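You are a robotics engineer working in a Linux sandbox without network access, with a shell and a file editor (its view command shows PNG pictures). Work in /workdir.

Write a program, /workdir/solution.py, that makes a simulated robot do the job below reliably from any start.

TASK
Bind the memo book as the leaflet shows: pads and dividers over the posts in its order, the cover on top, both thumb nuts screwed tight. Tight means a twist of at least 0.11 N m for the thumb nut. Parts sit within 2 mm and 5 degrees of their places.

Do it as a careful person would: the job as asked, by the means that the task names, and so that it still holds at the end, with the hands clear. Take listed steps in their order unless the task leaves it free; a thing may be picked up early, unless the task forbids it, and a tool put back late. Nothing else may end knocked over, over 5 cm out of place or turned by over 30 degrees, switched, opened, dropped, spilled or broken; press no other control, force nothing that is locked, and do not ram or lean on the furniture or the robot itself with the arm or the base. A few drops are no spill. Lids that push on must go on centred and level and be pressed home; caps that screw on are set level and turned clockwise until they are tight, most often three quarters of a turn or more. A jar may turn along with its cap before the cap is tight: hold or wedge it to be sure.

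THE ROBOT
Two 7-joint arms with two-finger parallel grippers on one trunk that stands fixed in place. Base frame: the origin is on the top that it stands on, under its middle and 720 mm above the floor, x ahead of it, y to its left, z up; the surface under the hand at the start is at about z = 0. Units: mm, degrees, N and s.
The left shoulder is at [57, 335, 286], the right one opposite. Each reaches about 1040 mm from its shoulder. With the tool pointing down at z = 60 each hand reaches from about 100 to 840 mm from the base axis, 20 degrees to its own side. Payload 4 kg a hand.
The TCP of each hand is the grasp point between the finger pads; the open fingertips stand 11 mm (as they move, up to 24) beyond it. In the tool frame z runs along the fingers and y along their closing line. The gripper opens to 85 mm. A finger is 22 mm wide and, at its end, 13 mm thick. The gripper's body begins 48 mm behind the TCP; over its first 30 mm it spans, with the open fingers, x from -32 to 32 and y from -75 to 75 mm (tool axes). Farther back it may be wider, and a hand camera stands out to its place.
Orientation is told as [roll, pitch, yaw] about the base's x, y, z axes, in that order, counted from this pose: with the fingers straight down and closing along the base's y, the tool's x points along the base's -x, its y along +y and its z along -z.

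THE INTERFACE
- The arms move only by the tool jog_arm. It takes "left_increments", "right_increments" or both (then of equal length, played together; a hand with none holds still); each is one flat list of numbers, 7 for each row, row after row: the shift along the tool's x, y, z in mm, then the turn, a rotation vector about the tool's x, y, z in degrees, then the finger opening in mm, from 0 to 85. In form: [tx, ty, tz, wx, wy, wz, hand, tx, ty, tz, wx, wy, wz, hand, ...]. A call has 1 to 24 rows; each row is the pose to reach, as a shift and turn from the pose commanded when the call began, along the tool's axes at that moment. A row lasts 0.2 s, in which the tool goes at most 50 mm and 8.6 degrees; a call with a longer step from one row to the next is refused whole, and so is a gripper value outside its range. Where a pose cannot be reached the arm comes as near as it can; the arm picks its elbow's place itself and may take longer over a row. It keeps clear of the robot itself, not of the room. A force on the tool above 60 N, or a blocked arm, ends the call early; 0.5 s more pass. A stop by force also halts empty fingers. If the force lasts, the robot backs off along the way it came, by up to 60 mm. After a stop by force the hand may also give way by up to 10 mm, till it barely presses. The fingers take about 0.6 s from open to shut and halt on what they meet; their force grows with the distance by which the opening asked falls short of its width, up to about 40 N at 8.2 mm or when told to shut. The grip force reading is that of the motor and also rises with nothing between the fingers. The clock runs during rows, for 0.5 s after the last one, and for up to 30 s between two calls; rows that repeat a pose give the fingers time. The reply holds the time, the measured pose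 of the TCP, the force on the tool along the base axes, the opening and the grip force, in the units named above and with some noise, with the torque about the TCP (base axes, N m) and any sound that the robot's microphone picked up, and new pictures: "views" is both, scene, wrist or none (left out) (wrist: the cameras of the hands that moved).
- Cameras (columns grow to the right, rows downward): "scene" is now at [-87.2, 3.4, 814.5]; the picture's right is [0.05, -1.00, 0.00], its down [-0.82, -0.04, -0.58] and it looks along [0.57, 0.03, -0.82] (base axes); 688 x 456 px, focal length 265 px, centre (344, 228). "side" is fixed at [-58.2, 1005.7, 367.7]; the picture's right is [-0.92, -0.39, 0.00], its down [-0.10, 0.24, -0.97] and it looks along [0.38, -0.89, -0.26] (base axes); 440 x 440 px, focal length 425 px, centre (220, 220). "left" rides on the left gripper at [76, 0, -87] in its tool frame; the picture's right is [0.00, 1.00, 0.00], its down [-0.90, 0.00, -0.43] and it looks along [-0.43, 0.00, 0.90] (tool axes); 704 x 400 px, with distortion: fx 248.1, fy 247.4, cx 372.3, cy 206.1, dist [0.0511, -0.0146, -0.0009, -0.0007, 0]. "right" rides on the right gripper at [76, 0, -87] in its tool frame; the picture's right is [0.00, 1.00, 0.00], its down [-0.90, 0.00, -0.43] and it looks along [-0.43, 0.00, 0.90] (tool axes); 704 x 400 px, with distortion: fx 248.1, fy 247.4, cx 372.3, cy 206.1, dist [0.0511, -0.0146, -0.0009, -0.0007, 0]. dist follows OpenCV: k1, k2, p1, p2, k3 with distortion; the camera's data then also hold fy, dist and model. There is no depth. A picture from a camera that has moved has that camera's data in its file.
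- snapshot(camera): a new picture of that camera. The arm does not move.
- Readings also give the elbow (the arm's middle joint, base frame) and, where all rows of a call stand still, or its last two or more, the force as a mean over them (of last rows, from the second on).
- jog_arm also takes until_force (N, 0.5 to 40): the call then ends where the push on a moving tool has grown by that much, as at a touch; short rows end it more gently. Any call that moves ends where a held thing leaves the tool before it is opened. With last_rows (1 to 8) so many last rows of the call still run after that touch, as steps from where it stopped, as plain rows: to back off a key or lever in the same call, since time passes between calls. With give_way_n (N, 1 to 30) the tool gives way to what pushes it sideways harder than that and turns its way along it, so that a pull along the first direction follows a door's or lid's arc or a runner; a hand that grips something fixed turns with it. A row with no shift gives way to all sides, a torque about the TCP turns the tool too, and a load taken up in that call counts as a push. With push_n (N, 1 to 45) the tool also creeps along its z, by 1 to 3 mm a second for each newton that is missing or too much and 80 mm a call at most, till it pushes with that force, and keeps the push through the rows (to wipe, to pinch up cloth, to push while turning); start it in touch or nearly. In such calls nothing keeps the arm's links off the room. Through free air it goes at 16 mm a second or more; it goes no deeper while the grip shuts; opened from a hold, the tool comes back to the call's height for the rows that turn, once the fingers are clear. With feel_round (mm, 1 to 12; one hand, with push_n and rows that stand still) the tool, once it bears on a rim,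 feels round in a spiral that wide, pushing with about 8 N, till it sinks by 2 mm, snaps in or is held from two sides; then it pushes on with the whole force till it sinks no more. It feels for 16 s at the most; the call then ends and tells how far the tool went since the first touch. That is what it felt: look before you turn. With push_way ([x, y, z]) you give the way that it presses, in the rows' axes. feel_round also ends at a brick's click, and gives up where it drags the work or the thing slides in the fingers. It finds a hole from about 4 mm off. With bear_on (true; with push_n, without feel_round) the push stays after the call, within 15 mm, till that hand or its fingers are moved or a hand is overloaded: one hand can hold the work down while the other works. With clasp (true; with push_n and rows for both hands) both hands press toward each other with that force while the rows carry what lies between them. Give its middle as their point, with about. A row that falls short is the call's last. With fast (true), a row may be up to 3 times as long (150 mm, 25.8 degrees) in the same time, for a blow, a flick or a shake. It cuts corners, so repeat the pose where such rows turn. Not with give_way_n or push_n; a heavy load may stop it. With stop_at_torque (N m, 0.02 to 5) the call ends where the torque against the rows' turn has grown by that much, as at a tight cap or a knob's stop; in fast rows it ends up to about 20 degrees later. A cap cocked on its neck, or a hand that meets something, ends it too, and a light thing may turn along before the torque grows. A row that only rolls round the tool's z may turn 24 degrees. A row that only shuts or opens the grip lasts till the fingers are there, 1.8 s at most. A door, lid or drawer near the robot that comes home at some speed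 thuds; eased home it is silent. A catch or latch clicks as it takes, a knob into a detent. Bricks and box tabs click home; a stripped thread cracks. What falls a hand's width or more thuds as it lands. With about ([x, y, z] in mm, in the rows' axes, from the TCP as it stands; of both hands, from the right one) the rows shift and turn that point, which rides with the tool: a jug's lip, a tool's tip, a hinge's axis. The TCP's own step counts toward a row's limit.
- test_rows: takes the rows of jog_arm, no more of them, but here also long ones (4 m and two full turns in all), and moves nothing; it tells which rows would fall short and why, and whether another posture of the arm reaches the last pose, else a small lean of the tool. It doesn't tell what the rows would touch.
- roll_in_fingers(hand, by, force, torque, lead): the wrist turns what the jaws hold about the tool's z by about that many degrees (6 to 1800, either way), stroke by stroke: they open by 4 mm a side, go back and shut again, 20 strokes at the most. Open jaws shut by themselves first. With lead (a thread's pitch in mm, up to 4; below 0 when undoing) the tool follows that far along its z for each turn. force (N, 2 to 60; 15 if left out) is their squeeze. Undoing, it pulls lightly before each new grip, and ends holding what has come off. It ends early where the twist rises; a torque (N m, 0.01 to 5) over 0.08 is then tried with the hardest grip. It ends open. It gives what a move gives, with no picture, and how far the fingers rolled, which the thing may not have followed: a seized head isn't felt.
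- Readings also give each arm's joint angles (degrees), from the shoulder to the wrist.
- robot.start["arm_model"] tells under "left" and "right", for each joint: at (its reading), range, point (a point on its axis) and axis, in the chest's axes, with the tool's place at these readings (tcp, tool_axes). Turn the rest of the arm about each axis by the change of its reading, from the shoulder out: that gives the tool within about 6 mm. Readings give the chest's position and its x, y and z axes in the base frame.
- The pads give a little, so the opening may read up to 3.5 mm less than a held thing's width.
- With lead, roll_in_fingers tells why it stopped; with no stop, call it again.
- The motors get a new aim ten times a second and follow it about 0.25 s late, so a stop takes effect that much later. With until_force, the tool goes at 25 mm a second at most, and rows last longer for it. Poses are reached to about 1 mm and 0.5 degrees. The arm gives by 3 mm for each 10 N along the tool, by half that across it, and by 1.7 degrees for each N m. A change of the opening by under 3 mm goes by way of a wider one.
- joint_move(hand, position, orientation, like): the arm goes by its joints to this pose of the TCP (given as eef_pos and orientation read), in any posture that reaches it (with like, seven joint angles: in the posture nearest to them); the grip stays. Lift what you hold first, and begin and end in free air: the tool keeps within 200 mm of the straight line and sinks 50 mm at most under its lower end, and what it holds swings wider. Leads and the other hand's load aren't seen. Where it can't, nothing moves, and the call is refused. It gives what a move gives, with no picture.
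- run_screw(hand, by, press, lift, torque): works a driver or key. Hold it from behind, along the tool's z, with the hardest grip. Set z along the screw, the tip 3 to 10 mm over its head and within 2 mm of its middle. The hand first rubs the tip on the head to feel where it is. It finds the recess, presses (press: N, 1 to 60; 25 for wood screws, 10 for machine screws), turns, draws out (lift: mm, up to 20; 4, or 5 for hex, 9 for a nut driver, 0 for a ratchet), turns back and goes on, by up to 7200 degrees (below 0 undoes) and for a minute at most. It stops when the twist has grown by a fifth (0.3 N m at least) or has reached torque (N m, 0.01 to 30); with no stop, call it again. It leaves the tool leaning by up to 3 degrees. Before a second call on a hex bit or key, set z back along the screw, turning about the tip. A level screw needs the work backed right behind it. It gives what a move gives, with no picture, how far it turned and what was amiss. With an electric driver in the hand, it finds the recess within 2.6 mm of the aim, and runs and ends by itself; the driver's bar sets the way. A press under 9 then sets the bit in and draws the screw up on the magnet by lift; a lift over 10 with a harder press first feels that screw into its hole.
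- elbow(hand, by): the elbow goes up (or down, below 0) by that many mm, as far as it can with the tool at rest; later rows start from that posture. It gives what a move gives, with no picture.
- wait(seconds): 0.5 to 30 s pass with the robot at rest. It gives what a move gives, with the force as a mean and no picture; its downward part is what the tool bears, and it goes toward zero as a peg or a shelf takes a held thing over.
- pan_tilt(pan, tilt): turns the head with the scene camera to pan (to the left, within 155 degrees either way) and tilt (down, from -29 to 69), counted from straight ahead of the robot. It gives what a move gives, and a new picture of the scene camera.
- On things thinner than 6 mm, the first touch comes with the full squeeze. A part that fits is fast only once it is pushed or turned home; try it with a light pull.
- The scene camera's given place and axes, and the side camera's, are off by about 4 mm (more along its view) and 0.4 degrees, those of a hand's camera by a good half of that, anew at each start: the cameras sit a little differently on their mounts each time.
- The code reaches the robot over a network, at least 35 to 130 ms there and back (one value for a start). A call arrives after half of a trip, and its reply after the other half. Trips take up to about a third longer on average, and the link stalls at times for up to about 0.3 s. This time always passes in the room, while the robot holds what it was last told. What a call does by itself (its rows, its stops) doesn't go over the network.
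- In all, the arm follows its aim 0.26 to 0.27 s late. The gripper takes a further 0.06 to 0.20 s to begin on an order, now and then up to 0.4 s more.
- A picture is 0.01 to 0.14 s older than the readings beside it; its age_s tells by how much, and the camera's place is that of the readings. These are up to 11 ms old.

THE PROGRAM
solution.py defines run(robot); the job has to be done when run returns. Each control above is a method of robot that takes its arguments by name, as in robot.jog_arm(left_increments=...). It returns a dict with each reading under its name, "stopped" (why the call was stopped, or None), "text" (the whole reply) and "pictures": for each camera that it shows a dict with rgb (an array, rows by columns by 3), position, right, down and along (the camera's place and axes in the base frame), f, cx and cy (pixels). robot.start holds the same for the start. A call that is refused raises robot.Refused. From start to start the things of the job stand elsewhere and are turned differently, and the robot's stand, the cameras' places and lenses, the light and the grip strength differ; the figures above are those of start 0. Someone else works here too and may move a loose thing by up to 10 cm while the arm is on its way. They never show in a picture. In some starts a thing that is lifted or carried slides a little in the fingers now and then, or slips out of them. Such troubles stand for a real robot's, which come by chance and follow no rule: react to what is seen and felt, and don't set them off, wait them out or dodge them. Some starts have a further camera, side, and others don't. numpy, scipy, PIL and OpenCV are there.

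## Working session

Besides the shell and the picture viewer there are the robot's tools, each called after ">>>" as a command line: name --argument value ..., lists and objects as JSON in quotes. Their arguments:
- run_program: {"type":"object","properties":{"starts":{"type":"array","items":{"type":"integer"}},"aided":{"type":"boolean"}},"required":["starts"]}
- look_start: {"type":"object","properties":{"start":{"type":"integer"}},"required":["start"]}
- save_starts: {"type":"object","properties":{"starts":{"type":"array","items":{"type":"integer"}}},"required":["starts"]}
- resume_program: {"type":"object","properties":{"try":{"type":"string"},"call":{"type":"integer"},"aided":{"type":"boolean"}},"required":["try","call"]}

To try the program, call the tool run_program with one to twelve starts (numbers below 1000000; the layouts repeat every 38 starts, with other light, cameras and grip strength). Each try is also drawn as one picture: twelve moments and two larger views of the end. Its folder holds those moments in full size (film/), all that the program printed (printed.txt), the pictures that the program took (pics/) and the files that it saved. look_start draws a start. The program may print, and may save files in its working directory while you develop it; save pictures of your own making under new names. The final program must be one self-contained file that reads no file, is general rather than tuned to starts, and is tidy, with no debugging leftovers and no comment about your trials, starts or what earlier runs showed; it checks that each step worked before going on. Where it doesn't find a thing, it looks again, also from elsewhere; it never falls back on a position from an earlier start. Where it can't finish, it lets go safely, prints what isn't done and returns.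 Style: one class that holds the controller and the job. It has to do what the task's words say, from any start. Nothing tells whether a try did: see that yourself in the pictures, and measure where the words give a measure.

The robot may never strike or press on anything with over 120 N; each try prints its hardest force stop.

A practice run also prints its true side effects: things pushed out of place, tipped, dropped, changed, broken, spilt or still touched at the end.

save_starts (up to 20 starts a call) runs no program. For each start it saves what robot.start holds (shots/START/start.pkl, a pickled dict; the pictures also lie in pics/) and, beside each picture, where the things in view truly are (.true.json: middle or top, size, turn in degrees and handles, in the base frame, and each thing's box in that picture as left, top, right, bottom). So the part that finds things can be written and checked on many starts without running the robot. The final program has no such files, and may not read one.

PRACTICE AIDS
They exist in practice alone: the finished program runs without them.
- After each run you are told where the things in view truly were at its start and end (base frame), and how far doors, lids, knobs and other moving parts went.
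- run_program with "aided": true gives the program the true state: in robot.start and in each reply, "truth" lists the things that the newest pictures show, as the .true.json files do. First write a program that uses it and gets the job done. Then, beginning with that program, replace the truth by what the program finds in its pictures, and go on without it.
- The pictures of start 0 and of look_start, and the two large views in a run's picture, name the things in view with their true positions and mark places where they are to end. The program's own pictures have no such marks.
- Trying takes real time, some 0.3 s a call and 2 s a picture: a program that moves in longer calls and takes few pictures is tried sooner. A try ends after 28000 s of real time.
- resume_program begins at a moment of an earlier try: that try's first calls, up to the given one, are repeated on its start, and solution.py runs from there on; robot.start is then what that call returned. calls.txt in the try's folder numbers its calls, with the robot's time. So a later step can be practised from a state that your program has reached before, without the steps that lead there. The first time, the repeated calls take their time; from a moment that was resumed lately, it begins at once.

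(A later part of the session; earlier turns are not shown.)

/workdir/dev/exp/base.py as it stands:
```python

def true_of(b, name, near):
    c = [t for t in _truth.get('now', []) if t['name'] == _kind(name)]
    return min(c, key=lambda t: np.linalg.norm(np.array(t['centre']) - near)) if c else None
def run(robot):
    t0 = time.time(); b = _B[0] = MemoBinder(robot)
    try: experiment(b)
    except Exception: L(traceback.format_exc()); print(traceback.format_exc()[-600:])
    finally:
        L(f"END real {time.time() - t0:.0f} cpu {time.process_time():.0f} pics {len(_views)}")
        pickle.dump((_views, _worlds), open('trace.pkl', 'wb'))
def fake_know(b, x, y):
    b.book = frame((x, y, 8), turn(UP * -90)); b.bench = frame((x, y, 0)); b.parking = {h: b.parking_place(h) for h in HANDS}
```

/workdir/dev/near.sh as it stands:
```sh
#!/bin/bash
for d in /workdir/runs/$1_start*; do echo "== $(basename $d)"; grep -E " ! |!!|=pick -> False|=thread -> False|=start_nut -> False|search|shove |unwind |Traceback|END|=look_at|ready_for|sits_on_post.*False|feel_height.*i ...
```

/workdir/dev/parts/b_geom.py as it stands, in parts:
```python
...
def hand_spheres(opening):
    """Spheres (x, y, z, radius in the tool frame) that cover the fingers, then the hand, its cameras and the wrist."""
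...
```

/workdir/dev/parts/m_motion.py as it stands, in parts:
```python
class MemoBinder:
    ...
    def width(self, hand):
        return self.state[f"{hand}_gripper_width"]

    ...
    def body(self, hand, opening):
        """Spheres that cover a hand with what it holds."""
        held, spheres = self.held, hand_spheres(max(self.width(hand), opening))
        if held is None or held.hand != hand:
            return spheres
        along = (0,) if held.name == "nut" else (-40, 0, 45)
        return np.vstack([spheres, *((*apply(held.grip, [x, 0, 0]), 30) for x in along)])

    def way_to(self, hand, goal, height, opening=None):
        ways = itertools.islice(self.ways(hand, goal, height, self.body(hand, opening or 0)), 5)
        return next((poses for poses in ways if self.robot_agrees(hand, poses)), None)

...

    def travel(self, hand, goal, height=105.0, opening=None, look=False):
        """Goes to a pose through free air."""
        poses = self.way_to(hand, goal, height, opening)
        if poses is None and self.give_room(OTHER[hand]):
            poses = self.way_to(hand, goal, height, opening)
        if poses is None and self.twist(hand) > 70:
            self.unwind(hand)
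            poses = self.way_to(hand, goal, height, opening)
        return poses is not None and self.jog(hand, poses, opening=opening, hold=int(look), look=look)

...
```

>>> run_program --starts '[294,295,296,299,300,301,302,307]' --aided true

```text
start 294: the program ran to its end; ended at 1083 s after 411 calls; force stops 0; side effects: none; picture: runs/034_start294/film.png
truly, at the start (base frame, mm): punched note pad middle [516.0, 360.0, 22.0], turned 56.0 degrees; tab divider middle [343.0, 303.0, 19.0], turned -89.0 degrees; punched note pad middle [337.0, -382.0, 24.0], turned 178.0 degrees; tab divider middle [344.0, -336.0, 19.0], turned -98.0 degrees; punched note pad middle [300.0, 211.0, 15.0], turned 115.0 degrees; tab divider middle [171.0, -313.0, 19.0], turned -98.0 degrees; punched note pad middle [496.0, -368.0, 14.0], turned -163.0 degrees; front cover middle [243.0, 401.0, 13.0], turned -70.0 degrees; thumb nut middle [416.0, -132.0, 8.0], turned -150.0 degrees; thumb nut middle [143.0, -39.0, 8.0], turned -151.0 degrees; leaflet middle [587.0, 11.0, 118.0], turned -85.0 degrees; page rest middle [386.0, 310.0, 9.0], turned -89.0 degrees; nut board middle [400.0, -20.0, 8.0], turned -90.0 degrees; page rest middle [302.0, -324.0, 9.0], turned -98.0 degrees; back cover middle [290.0, -20.0, 31.0], turned -90.0 degrees; pen end knob middle [300.0, 525.0, 19.0], turned -90.0 degrees
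truly, at the end (base frame, mm): punched note pad middle [289.0, -21.0, 12.0], turned -89.0 degrees; tab divider middle [290.0, -27.0, 17.0], turned -90.0 degrees; punched note pad middle [290.0, -21.0, 22.0], turned -89.0 degrees; tab divider middle [289.0, -27.0, 27.0], turned -89.0 degrees; punched note pad middle [290.0, -20.0, 32.0], turned -89.0 degrees; tab divider middle [290.0, -27.0, 37.0], turned -89.0 degrees; punched note pad middle [289.0, -20.0, 42.0], turned -90.0 degrees; front cover middle [289.0, -20.0, 47.0], turned -89.0 degrees; thumb nut middle [307.0, 20.0, 56.0], turned -147.0 degrees; thumb nut middle [308.0, -60.0, 56.0], turned -49.0 degrees; page rest middle [386.0, 310.0, 9.0], turned -89.0 degrees; page rest middle [302.0, -324.0, 9.0], turned -98.0 degrees; pen end knob middle [300.0, 525.0, 19.0], turned -90.0 degrees; beehive bead middle [250.0, 525.0, 22.0], turned -90.0 degrees; bead board middle [300.0, 550.0, 10.0], turned -90.0 degrees; bead pattern card middle [583.0, 590.0, 128.0], turned -90.0 degrees
The book is bound in the leaflet's order, and both nuts took 0.16 N m.

start 295: the program ran to its end; ended at 1337 s after 508 calls; force stops 0; side effects: none; picture: runs/034_start295/film.png
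truly, at the start (base frame, mm): punched note pad middle [207.0, 325.0, 4.0], turned 71.0 degrees; tab divider middle [231.0, 549.0, 19.0], turned -110.0 degrees; punched note pad middle [161.0, -52.0, 15.0], turned -116.0 degrees; tab divider middle [364.0, -167.0, 19.0], turned -101.0 degrees; punched note pad middle [274.0, 590.0, 24.0], turned -149.0 degrees; tab divider middle [193.0, -133.0, 19.0], turned -102.0 degrees; punched note pad middle [376.0, -231.0, 24.0], turned 149.0 degrees; front cover middle [453.0, 503.0, 13.0], turned -178.0 degrees; thumb nut middle [332.0, 313.0, 8.0], turned -161.0 degrees; thumb nut middle [202.0, 200.0, 8.0], turned -44.0 degrees; page rest middle [274.0, 540.0, 9.0], turned -110.0 degrees; nut board middle [400.0, 180.0, 8.0], turned -90.0 degrees; back cover middle [290.0, 180.0, 31.0], turned -90.0 degrees; leaflet middle [604.0, 170.0, 118.0], turned -90.0 degrees; pen end knob middle [300.0, 725.0, 19.0], turned -90.0 degrees; beehive bead middle [250.0, 725.0, 22.0], turned -90.0 degrees
truly, at the end (base frame, mm): punched note pad middle [290.0, 180.0, 12.0], turned -89.0 degrees; tab divider middle [290.0, 174.0, 17.0], turned -89.0 degrees; punched note pad middle [290.0, 180.0, 22.0], turned -89.0 degrees; tab divider middle [291.0, 173.0, 27.0], turned -89.0 degrees; punched note pad middle [290.0, 180.0, 32.0], turned -89.0 degrees; tab divider middle [291.0, 173.0, 37.0], turned -89.0 degrees; punched note pad middle [290.0, 180.0, 42.0], turned -89.0 degrees; front cover middle [290.0, 180.0, 47.0], turned -89.0 degrees; thumb nut middle [308.0, 140.0, 56.0], turned -13.0 degrees; thumb nut middle [308.0, 220.0, 56.0], turned 131.0 degrees; page rest middle [274.0, 540.0, 9.0], turned -110.0 degrees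; beehive bead middle [250.0, 725.0, 22.0], turned -90.0 degrees; page rest middle [323.0, -152.0, 9.0], turned -101.0 degrees; bead board middle [300.0, 750.0, 10.0], turned -90.0 degrees; bead pattern card middle [584.0, 790.0, 128.0], turned -90.0 degrees; pen display block middle [280.0, 940.0, 24.0], turned -90.0 degrees
truly, parts that move: window handle turns from 0 (shut) to 90 (open) degrees: 0 at the start, 0 to 0 on the way, 0 at the end
The book is bound in the leaflet's order, and both nuts took 0.16 N m.

start 296: the program ran to its end; ended at 1271 s after 486 calls; force stops 0; side effects: none; picture: runs/034_start296/film.png
truly, at the start (base frame, mm): punched note pad middle [368.0, -49.0, 11.0], turned 97.0 degrees; tab divider middle [250.0, 294.0, 19.0], turned -92.0 degrees; punched note pad middle [314.0, -386.0, 21.0], turned 80.0 degrees; tab divider middle [439.0, -366.0, 19.0], turned -104.0 degrees; punched note pad middle [218.0, 290.0, 24.0], turned -117.0 degrees; tab divider middle [270.0, -323.0, 19.0], turned -105.0 degrees; punched note pad middle [190.0, -315.0, 15.0], turned 143.0 degrees; front cover middle [469.0, 325.0, 13.0], turned 63.0 degrees; thumb nut middle [134.0, -30.0, 8.0], turned 87.0 degrees; thumb nut middle [204.0, -168.0, 8.0], turned 147.0 degrees; leaflet middle [607.0, -20.0, 118.0], turned -90.0 degrees; page rest middle [399.0, -349.0, 9.0], turned -104.0 degrees; nut board middle [400.0, -20.0, 8.0], turned -90.0 degrees; back cover middle [290.0, -20.0, 31.0], turned -90.0 degrees
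truly, at the end (base frame, mm): punched note pad middle [290.0, -20.0, 12.0], turned -90.0 degrees; tab divider middle [290.0, -26.0, 17.0], turned -90.0 degrees; punched note pad middle [289.0, -20.0, 22.0], turned -90.0 degrees; tab divider middle [290.0, -27.0, 27.0], turned -90.0 degrees; punched note pad middle [290.0, -20.0, 32.0], turned -90.0 degrees; tab divider middle [290.0, -27.0, 37.0], turned -90.0 degrees; punched note pad middle [290.0, -20.0, 42.0], turned -90.0 degrees; front cover middle [290.0, -20.0, 47.0], turned -90.0 degrees; thumb nut middle [307.0, 20.0, 56.0], turned -21.0 degrees; thumb nut middle [308.0, -60.0, 56.0], turned -121.0 degrees; page rest middle [399.0, -349.0, 9.0], turned -104.0 degrees; page rest middle [294.0, 299.0, 9.0], turned -92.0 degrees; beehive bead middle [250.0, 525.0, 22.0], turned -90.0 degrees; bead board middle [300.0, 550.0, 10.0], turned -90.0 degrees; round bead middle [250.0, 575.0, 19.0], turned -90.0 degrees; bead pattern card middle [583.0, 590.0, 128.0], turned -90.0 degrees
The book is bound in the leaflet's order, and both nuts took 0.16 N m.

start 299: the program ran to its end; ended at 1355 s after 534 calls; force stops 0; side effects: none; picture: runs/034_start299/film.png
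truly, at the start (base frame, mm): punched note pad middle [439.0, 230.0, 19.0], turned -168.0 degrees; tab divider middle [323.0, 188.0, 19.0], turned -89.0 degrees; punched note pad middle [222.0, -383.0, 17.0], turned -93.0 degrees; tab divider middle [421.0, -462.0, 19.0], turned -84.0 degrees; punched note pad middle [182.0, 272.0, 7.0], turned 41.0 degrees; tab divider middle [248.0, -481.0, 19.0], turned -84.0 degrees; punched note pad middle [548.0, -481.0, 18.0], turned 153.0 degrees; front cover middle [544.0, 230.0, 12.0], turned 76.0 degrees; thumb nut middle [144.0, -67.0, 8.0], turned -10.0 degrees; thumb nut middle [210.0, -177.0, 8.0], turned -143.0 degrees; leaflet middle [564.0, -150.0, 118.0], turned -92.0 degrees; page rest middle [377.0, -460.0, 9.0], turned -84.0 degrees; nut board middle [400.0, -120.0, 8.0], turned -90.0 degrees; back cover middle [290.0, -120.0, 31.0], turned -90.0 degrees; page rest middle [366.0, 195.0, 9.0], turned -89.0 degrees
truly, at the end (base frame, mm): punched note pad middle [289.0, -120.0, 12.0], turned -90.0 degrees; tab divider middle [289.0, -127.0, 17.0], turned -90.0 degrees; punched note pad middle [290.0, -120.0, 22.0], turned -90.0 degrees; tab divider middle [290.0, -126.0, 27.0], turned -90.0 degrees; punched note pad middle [290.0, -120.0, 32.0], turned -90.0 degrees; tab divider middle [290.0, -126.0, 37.0], turned -90.0 degrees; punched note pad middle [290.0, -120.0, 42.0], turned -90.0 degrees; front cover middle [290.0, -120.0, 47.0], turned -90.0 degrees; thumb nut middle [307.0, -80.0, 56.0], turned -14.0 degrees; thumb nut middle [308.0, -160.0, 56.0], turned -44.0 degrees; page rest middle [377.0, -460.0, 9.0], turned -84.0 degrees; page rest middle [366.0, 195.0, 9.0], turned -89.0 degrees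; pen end knob middle [300.0, 425.0, 19.0], turned -90.0 degrees; beehive bead middle [250.0, 425.0, 22.0], turned -90.0 degrees; round bead middle [350.0, 475.0, 19.0], turned -90.0 degrees; bead board middle [300.0, 450.0, 10.0], turned -90.0 degrees
The book is bound in the leaflet's order, and both nuts took 0.16 N m.

start 300: the program ran to its end; ended at 1243 s after 475 calls; force stops 0; side effects: none; picture: runs/034_start300/film.png
truly, at the start (base frame, mm): punched note pad middle [339.0, 618.0, 17.0], turned 112.0 degrees; tab divider middle [277.0, 539.0, 19.0], turned -105.0 degrees; punched note pad middle [95.0, 97.0, 19.0], turned 98.0 degrees; tab divider middle [291.0, -17.0, 19.0], turned -99.0 degrees; punched note pad middle [327.0, 457.0, 18.0], turned 101.0 degrees; tab divider middle [119.0, 11.0, 19.0], turned -99.0 degrees; punched note pad middle [344.0, -64.0, 23.0], turned -173.0 degrees; front cover middle [526.0, 502.0, 5.0], turned 9.0 degrees; thumb nut middle [316.0, 349.0, 8.0], turned -171.0 degrees; thumb nut middle [363.0, 293.0, 8.0], turned -137.0 degrees; page rest middle [320.0, 534.0, 9.0], turned -105.0 degrees; page rest middle [249.0, -4.0, 9.0], turned -99.0 degrees; nut board middle [400.0, 180.0, 8.0], turned -90.0 degrees; leaflet middle [595.0, 176.0, 118.0], turned -91.0 degrees; back cover middle [290.0, 180.0, 31.0], turned -90.0 degrees; pen end knob middle [300.0, 725.0, 19.0], turned -90.0 degrees
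truly, at the end (base frame, mm): punched note pad middle [290.0, 180.0, 12.0], turned -89.0 degrees; tab divider middle [290.0, 174.0, 17.0], turned -89.0 degrees; punched note pad middle [291.0, 180.0, 22.0], turned -89.0 degrees; tab divider middle [290.0, 173.0, 27.0], turned -90.0 degrees; punched note pad middle [290.0, 179.0, 32.0], turned -90.0 degrees; tab divider middle [290.0, 173.0, 37.0], turned -90.0 degrees; punched note pad middle [290.0, 179.0, 42.0], turned -90.0 degrees; front cover middle [290.0, 179.0, 47.0], turned -90.0 degrees; thumb nut middle [308.0, 140.0, 56.0], turned -10.0 degrees; thumb nut middle [307.0, 220.0, 56.0], turned -98.0 degrees; page rest middle [320.0, 534.0, 9.0], turned -105.0 degrees; beehive bead middle [250.0, 725.0, 22.0], turned -90.0 degrees; pen end knob middle [300.0, 725.0, 19.0], turned -90.0 degrees; bead board middle [300.0, 750.0, 10.0], turned -90.0 degrees; round bead middle [250.0, 775.0, 19.0], turned -90.0 degrees; spacer bead middle [300.0, 775.0, 16.0], turned -90.0 degrees
truly, parts that move: window handle turns from 0 (shut) to 90 (open) degrees: 0 at the start, 0 to 0 on the way, 0 at the end
The book is bound in the leaflet's order, and both nuts took 0.16 N m.

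start 301: the program ran to its end; ended at 1256 s after 496 calls; force stops 0; side effects: none; picture: runs/034_start301/film.png
truly, at the start (base frame, mm): punched note pad middle [331.0, 224.0, 16.0], turned -165.0 degrees; tab divider middle [293.0, 301.0, 19.0], turned -75.0 degrees; punched note pad middle [219.0, -335.0, 24.0], turned -43.0 degrees; tab divider middle [403.0, -330.0, 19.0], turned -93.0 degrees; punched note pad middle [302.0, 319.0, 24.0], turned 167.0 degrees; tab divider middle [229.0, -321.0, 19.0], turned -93.0 degrees; punched note pad middle [535.0, -380.0, 18.0], turned -174.0 degrees; front cover middle [465.0, 398.0, 19.0], turned -8.0 degrees; thumb nut middle [324.0, 123.0, 8.0], turned -99.0 degrees; thumb nut middle [320.0, -166.0, 8.0], turned -32.0 degrees; leaflet middle [564.0, -15.0, 118.0], turned -91.0 degrees; nut board middle [400.0, -20.0, 8.0], turned -90.0 degrees; page rest middle [334.0, 318.0, 9.0], turned -75.0 degrees; page rest middle [360.0, -321.0, 9.0], turned -93.0 degrees; back cover middle [290.0, -20.0, 31.0], turned -90.0 degrees
truly, at the end (base frame, mm): punched note pad middle [290.0, -19.0, 12.0], turned -90.0 degrees; tab divider middle [291.0, -26.0, 17.0], turned -90.0 degrees; punched note pad middle [290.0, -19.0, 22.0], turned -90.0 degrees; tab divider middle [290.0, -26.0, 27.0], turned -90.0 degrees; punched note pad middle [290.0, -19.0, 32.0], turned -90.0 degrees; tab divider middle [290.0, -26.0, 37.0], turned -90.0 degrees; punched note pad middle [290.0, -19.0, 42.0], turned -90.0 degrees; front cover middle [290.0, -19.0, 47.0], turned -90.0 degrees; thumb nut middle [308.0, -60.0, 56.0], turned -18.0 degrees; thumb nut middle [307.0, 20.0, 56.0], turned -19.0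 degrees; page rest middle [334.0, 318.0, 9.0], turned -75.0 degrees; page rest middle [360.0, -321.0, 9.0], turned -93.0 degrees; pen end knob middle [300.0, 525.0, 19.0], turned -90.0 degrees; beehive bead middle [250.0, 525.0, 22.0], turned -90.0 degrees; round bead middle [350.0, 575.0, 19.0], turned -90.0 degrees; bead board middle [300.0, 550.0, 10.0], turned -90.0 degrees
The book is bound in the leaflet's order, and both nuts took 0.16 N m.

start 302: the program ran to its end; ended at 1162 s after 461 calls; force stops 0; side effects: none; picture: runs/034_start302/film.png
truly, at the start (base frame, mm): punched note pad middle [347.0, 264.0, 19.0], turned -38.0 degrees; tab divider middle [344.0, 177.0, 19.0], turned -89.0 degrees; punched note pad middle [342.0, -502.0, 24.0], turned -61.0 degrees; tab divider middle [347.0, -455.0, 19.0], turned -74.0 degrees; punched note pad middle [169.0, 185.0, 7.0], turned 145.0 degrees; tab divider middle [180.0, -504.0, 19.0], turned -74.0 degrees; punched note pad middle [206.0, -545.0, 24.0], turned 21.0 degrees; front cover middle [328.0, 96.0, 15.0], turned -61.0 degrees; thumb nut middle [269.0, -3.0, 8.0], turned 35.0 degrees; thumb nut middle [424.0, -228.0, 8.0], turned 149.0 degrees; nut board middle [400.0, -120.0, 8.0], turned -90.0 degrees; back cover middle [290.0, -120.0, 31.0], turned -90.0 degrees; leaflet middle [607.0, -120.0, 118.0], turned -90.0 degrees; page rest middle [387.0, 184.0, 9.0], turned -89.0 degrees; page rest middle [303.0, -461.0, 9.0], turned -74.0 degrees
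truly, at the end (base frame, mm): punched note pad middle [290.0, -120.0, 12.0], turned -89.0 degrees; tab divider middle [290.0, -127.0, 17.0], turned -89.0 degrees; punched note pad middle [289.0, -120.0, 22.0], turned -90.0 degrees; tab divider middle [290.0, -127.0, 27.0], turned -90.0 degrees; punched note pad middle [290.0, -120.0, 32.0], turned -90.0 degrees; tab divider middle [290.0, -126.0, 37.0], turned -90.0 degrees; punched note pad middle [289.0, -120.0, 42.0], turned -90.0 degrees; front cover middle [290.0, -120.0, 47.0], turned -90.0 degrees; thumb nut middle [307.0, -79.0, 56.0], turned 147.0 degrees; thumb nut middle [308.0, -159.0, 56.0], turned -107.0 degrees; page rest middle [303.0, -461.0, 9.0], turned -74.0 degrees; page rest middle [387.0, 184.0, 9.0], turned -89.0 degrees; pen end knob middle [300.0, 425.0, 19.0], turned -90.0 degrees; beehive bead middle [250.0, 425.0, 22.0], turned -90.0 degrees; round bead middle [350.0, 475.0, 19.0], turned -90.0 degrees; bead board middle [300.0, 450.0, 10.0], turned -90.0 degrees
The book is bound in the leaflet's order, and both nuts took 0.16 N m.

start 307: the program ran to its end; ended at 1508 s after 526 calls; force stops 0; side effects: none; picture: runs/034_start307/film.png
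truly, at the start (base frame, mm): punched note pad middle [346.0, -30.0, 24.0], turned -21.0 degrees; tab divider middle [380.0, -7.0, 19.0], turned -98.0 degrees; punched note pad middle [163.0, -602.0, 24.0], turned 19.0 degrees; tab divider middle [300.0, -550.0, 19.0], turned -87.0 degrees; punched note pad middle [149.0, -35.0, 4.0], turned 81.0 degrees; punched note pad middle [339.0, -582.0, 24.0], turned 127.0 degrees; front cover middle [624.0, -29.0, 5.0], turned 74.0 degrees; thumb nut middle [273.0, -179.0, 8.0], turned -18.0 degrees; thumb nut middle [217.0, -303.0, 8.0], turned -28.0 degrees; page rest middle [424.0, -6.0, 9.0], turned -98.0 degrees; leaflet middle [576.0, -328.0, 118.0], turned -92.0 degrees; page rest middle [256.0, -545.0, 9.0], turned -87.0 degrees; bead pattern card middle [584.0, 290.0, 128.0], turned -90.0 degrees; nut board middle [400.0, -320.0, 8.0], turned -90.0 degrees; window handle middle [779.0, -144.0, 607.0], turned to 0.0 degrees (shut 0.0, open 90.0); back cover middle [290.0, -320.0, 31.0], turned -90.0 degrees
truly, at the end (base frame, mm): punched note pad middle [290.0, -320.0, 12.0], turned -89.0 degrees; tab divider middle [289.0, -327.0, 17.0], turned -89.0 degrees; punched note pad middle [289.0, -319.0, 22.0], turned -90.0 degrees; tab divider middle [289.0, -327.0, 27.0], turned -89.0 degrees; punched note pad middle [290.0, -319.0, 32.0], turned -90.0 degrees; tab divider middle [289.0, -327.0, 37.0], turned -90.0 degrees; punched note pad middle [290.0, -320.0, 42.0], turned -89.0 degrees; front cover middle [290.0, -320.0, 47.0], turned -90.0 degrees; thumb nut middle [308.0, -360.0, 56.0], turned 29.0 degrees; thumb nut middle [307.0, -280.0, 56.0], turned -144.0 degrees; round bead middle [350.0, 275.0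, 19.0], turned -90.0 degrees; spacer bead middle [300.0, 275.0, 16.0], turned -90.0 degrees; bead pattern card middle [584.0, 290.0, 128.0], turned -90.0 degrees; pen end knob middle [300.0, 225.0, 19.0], turned -90.0 degrees; bead board middle [300.0, 250.0, 10.0], turned -90.0 degrees; round bead middle [250.0, 275.0, 19.0], turned -90.0 degrees
truly, parts that move: window handle turns from 0 (shut) to 90 (open) degrees: 0 at the start, 0 to 0 on the way, 0 at the end
The book is bound in the leaflet's order, and both nuts took 0.16 N m.
```

```bash
cd /workdir; dev/near.sh 034; grep -h "feel_height\|=roll" runs/034_start29[456]/log.txt | cut -c1-140 | head -30
```

```text
== 034_start294
1083.3  END bound 8 tight 2 real 2016 cpu 178 pics 81 mem 296
== 034_start295
 718.2    ! jog_arm stopped in row 5 (left hand): the held thing left the tool; the commanded pose is now the 
 718.2   =thread -> False 
 718.2   search cover
1336.5  END bound 8 tight 2 real 2331 cpu 247 pics 104 mem 400
== 034_start296
  63.3  unwind right
  70.8   ! joint_move right
  70.8  =unwind -> None <372.8,-399.9,169.6 y167 t0> F[0.1 0.5 0. ] w85.0 q[  4.  13.  19. 122.  -6.  46.   6.
 270.4    unwind right
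 277.4     ! joint_move right
 277.4    =unwind -> None <372.6,-400.0,170.1 y167 t0> F[-0.6 -0.1  0.1] w85.3 q[  4.  13.  20. 122.  -6.  47.
1270.5  END bound 8 tight 2 real 2341 cpu 225 pics 92 mem 294
== 034_start299
 174.1    ! jog_arm stopped in row 11 (left hand): the held thing left the tool; the commanded pose is now the
 195.2   =thread -> False 
 195.2   search pink
 299.9    ! jog_arm stopped in row 7 (left hand): the held thing left the tool; the commanded pose is now the 
 299.9   =thread -> False 
 299.9   search orange
 336.5   =pick -> False 
 659.6    ! jog_arm stopped in row 8 (right hand): the held thing left the tool; the commanded pose is now the
 659.6   =thread -> False 
 659.6   search blue
 759.9   =ready_for_book -> False 
1355.2  END bound 8 tight 2 real 2381 cpu 248 pics 111 mem 294
== 034_start300
1243.3  END bound 8 tight 2 real 2271 cpu 196 pics 91 mem 293
== 034_start301
 504.1   =pick -> False 
 504.1   search purple
 599.5    ! jog_arm stopped in row 2 (right hand): the held thing left the tool; the commanded pose is now the
 599.5   =pick -> False 
 599.5   search blue
 684.8    ! jog_arm stopped in row 9 (left hand): the held thing left the tool; the commanded pose is now the 
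 684.8   =pick -> False 
 684.8   search cover
 721.9    ! jog_arm stopped in row 12 (left hand): the held thing left the tool; the commanded pose is now the
1256.5  END bound 8 tight 2 real 2348 cpu 254 pics 106 mem 353
== 034_start302
1162.5  END bound 8 tight 2 real 2106 cpu 199 pics 90 mem 294
== 034_start307
 317.2   =ready_for_book -> False 
 524.4   =ready_for_book -> False 
 693.6   unwind right
 705.3    ! joint_move right
 705.3   =unwind -> None <190.0,-699.7,169.8 y110 t0> F[-0.1  0.6  0. ] w67.4 q[-60.  21.  14. 109.  -6.  51. 
 830.2   shove cover(623.5,-29.2,4.4 y74 t5.5) s0.94 push[l<594.4,-93.7,28.9 y74 t35> c7.7 by[17. 58.  0.] to(
1191.1   =ready_for_book -> False 
1507.7  END bound 8 tight 2 real 2370 cpu 381 pics 101 mem 293
 623.0    =roll right 360 -> False <307.2,19.9,81.3 y55 t0> F[0.  0.8 0. ] w31.9
 685.0   =roll right 720 -> False <308.4,20.0,77.6 y55 t1> F[-0.3 -0.9  1.1] w32.2
 745.7   =roll right 720 -> False <308.6,20.7,77.7 y55 t1> F[ 0.2 -0.6 -0.2] w32.1
 789.1   =roll right 720 -> True <308.4,19.5,77.7 y83 t0> F[-0.1 -0.2  0. ] w31.8
 856.8    =roll right 360 -> False <307.2,-59.3,79.9 y48 t0> F[ 0.   0.2 -0.2] w31.4
 917.5   =roll right 720 -> False <307.6,-59.6,77.3 y48 t0> F[-1.2 -0.1  0.4] w31.6
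 977.6   =roll right 720 -> False <306.9,-59.4,77.0 y47 t1> F[-0.2  0.1 -0.4] w31.6
1020.2   =roll right 720 -> True <307.5,-60.7,78.7 y88 t0> F[ 0.  -0.2 -0.8] w31.5
1042.1    =roll right 720 -> True <309.6,20.2,78.1 y-132 t0> F[ 0.2 -0.2  0.6] w31.7
1052.9   =feel_height right [-40.  18.] 64.0 3 -> 62.9 
1069.6    =roll right 720 -> True <306.9,-60.2,78.6 y-137 t0> F[0.9 0.2 0.4] w32.0
1080.4   =feel_height right [40. 18.] 64.0 3 -> 63.0 
 849.0    =roll right 360 -> False <308.8,218.8,80.7 y65 t0> F[-0.3 -0.1  0. ] w32.0
 908.7   =roll right 720 -> False <308.4,219.5,77.3 y65 t1> F[-0.3  0.3 -0.3] w32.1
 970.1   =roll right 720 -> False <307.9,220.1,76.9 y65 t0> F[-0.1  0.4 -1. ] w32.0
1020.6   =roll right 720 -> True <308.3,218.9,77.3 y-138 t0> F[0.  0.2 0.5] w31.6
1096.2    =roll left 360 -> False <308.0,139.6,79.4 y-37 t1> F[-0.7 -0.5 -1.5] w31.7
1164.5   =roll left 720 -> False <309.4,140.5,77.3 y-38 t1> F[ 0.9 -0.3  0.8] w31.3
1225.8   =roll left 720 -> False <307.1,139.7,77.8 y-38 t1> F[0.6 0.4 0.8] w31.7
1269.5   =roll left 720 -> True <308.8,140.6,77.4 y6 t1> F[-0.5  0.6 -0.1] w31.5
1293.4    =roll left 720 -> True <309.3,218.4,79.2 y146 t0> F[-1.  -0.9 -0.2] w31.6
1303.8   =feel_height left [-40.  18.] 64.0 3 -> 63.0 
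1322.0    =roll left 720 -> True <308.8,139.3,78.1 y122 t0> F[-0.1 -1.1 -0.1] w31.6
1333.4   =feel_height left [40. 18.] 64.0 3 -> 62.8 
 791.6    =roll left 360 -> False <308.4,20.1,79.1 y-52 t0> F[-0.9 -0.1 -0.2] w32.1
 853.8   =roll left 720 -> False <308.9,20.2,78.2 y-51 t0> F[ 0.2 -0.9 -0.1] w32.2
 914.8   =roll left 720 -> False <308.0,21.1,78.1 y-51 t0> F[-0.6  0.2 -0.6] w32.1
 958.2   =roll left 720 -> True <308.5,20.1,77.7 y-7 t1> F[-0.6  0.6 -0.1] w31.9
1043.5    =roll left 360 -> False <308.2,-59.0,79.8 y-58 t0> F[0.5 0.4 0. ] w31.9
1104.2   =roll left 720 -> False <307.4,-59.7,77.1 y-58 t0> F[ 0.3  0.4 -0.5] w31.8
```

```bash
cd /workdir; cat dev/exp/drops.py; cat dev/x.sh; ls dev/exp
```

```text
_tv = MemoBinder.travel; _drops = {}; _rng = [None]
def _tv2(self, hand, goal, height=105.0, load=np.zeros((0, 4)), opening=None, look=False):
    key = (len(self.bound), len(self.started))
    if self.held and len(load) and self.over_book(goal[:3, 3], 140, 90) and _drops.get(key, 0) < 1:
        poses = next(self.ways(hand, goal, height, np.vstack([hand_spheres(self.width(hand)), load])), None)
        if poses:
            _drops[key] = 1; d = _rng[0].uniform(0, 100); fine = [self.pose(hand)]
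            for p in poses: fine += line(fine[-1], p, 5, 2)
            k = max([i for i, p in enumerate(fine) if np.linalg.norm((p - goal)[:2, 3]) >= d] or [0]); a = max(k - 6, 0)
            way = [p for p in poses if np.linalg.norm((p - goal)[:2, 3]) > np.linalg.norm((fine[a] - goal)[:2, 3]) + 1]
            self.jog(hand, way + line(way[-1] if way else self.pose(hand), fine[a])); was = self.opening[hand]
            self.jog(hand, line(self.pose(hand), fine[min(k + 2, len(fine) - 1)], 25), opening=self.held.width + 8, hold=2)
            self.jog(hand, [self.pose(hand)], opening=was, hold=3, look=True)
            t = true_of(self, self.held.name, self.held_pose()[:3, 3])
            L('DROP', self.held.name, f'd{d:.0f}', _p(self.held_pose()), 'stack', self.stack_top(), [(np.round(np.array(t['centre']) - self.bench[:3, 3]).tolist(), t['yaw'], t['tilt']) for t in _truth.get('now', []) if t['name'] == _kind(self.held.name) and np.linalg.norm((np.array(t['centre']) - self.held_pose()[:3, 3])[:2]) < 110])
            return False
    return _tv(self, hand, goal, height, load, opening, look)
MemoBinder.travel = _tv2
MemoBinder.tighten = lambda self, post: True
MemoBinder.holds_tight = lambda self, post: True
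_sw = MemoBinder.sweep; _sweeps = [0]
def _sw2(self, found):
    _sweeps[0] += not found()
    if _sweeps[0] > 2: raise RuntimeError('too many sweeps')
    return _sw(self, found)
MemoBinder.sweep = _sw2
def experiment(b):
    _rng[0] = np.random.default_rng(int(abs(sum(b.state['left_eef_pos']) * 10 + b.state['pictures']['scene']['rgb'].sum() % 1000)))
    b.run()
#!/bin/bash
cd /workdir; cat dev/parts/*.py dev/trace.py dev/exp/base.py dev/exp/$1.py > solution.py; python -m py_compile solution.py
base.py
drops.py
ends.py
flat.py
flat2.py
flat3.py
hand.py
sill.py
sill2.py
sill3.py
steep.py
unw.py
```

```bash
cd /workdir; cat dev/exp/base.py; python - <<'E'
p='/workdir/dev/exp/drops.py'; s=open(p).read()
s=s.replace("height=105.0, load=np.zeros((0, 4)), opening","height=105.0, opening").replace("self.held and len(load) and","self.held and self.held.hand == hand and").replace("np.vstack([hand_spheres(self.width(hand)), load])","self.body(hand, 0)").replace("height, load, opening","height, opening")
open(p,'w').write(s)
E
dev/x.sh drops; grep -n "load" dev/exp/drops.py
```

```text
def true_of(b, name, near):
    c = [t for t in _truth.get('now', []) if t['name'] == _kind(name)]
    return min(c, key=lambda t: np.linalg.norm(np.array(t['centre']) - near)) if c else None
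def run(robot):
    t0 = time.time(); b = _B[0] = MemoBinder(robot)
    try: experiment(b)
    except Exception: L(traceback.format_exc()); print(traceback.format_exc()[-600:])
    finally:
        L(f"END real {time.time() - t0:.0f} cpu {time.process_time():.0f} pics {len(_views)}")
        pickle.dump((_views, _worlds), open('trace.pkl', 'wb'))
def fake_know(b, x, y):
    b.book = frame((x, y, 8), turn(UP * -90)); b.bench = frame((x, y, 0)); b.parking = {h: b.parking_place(h) for h in HANDS}
```

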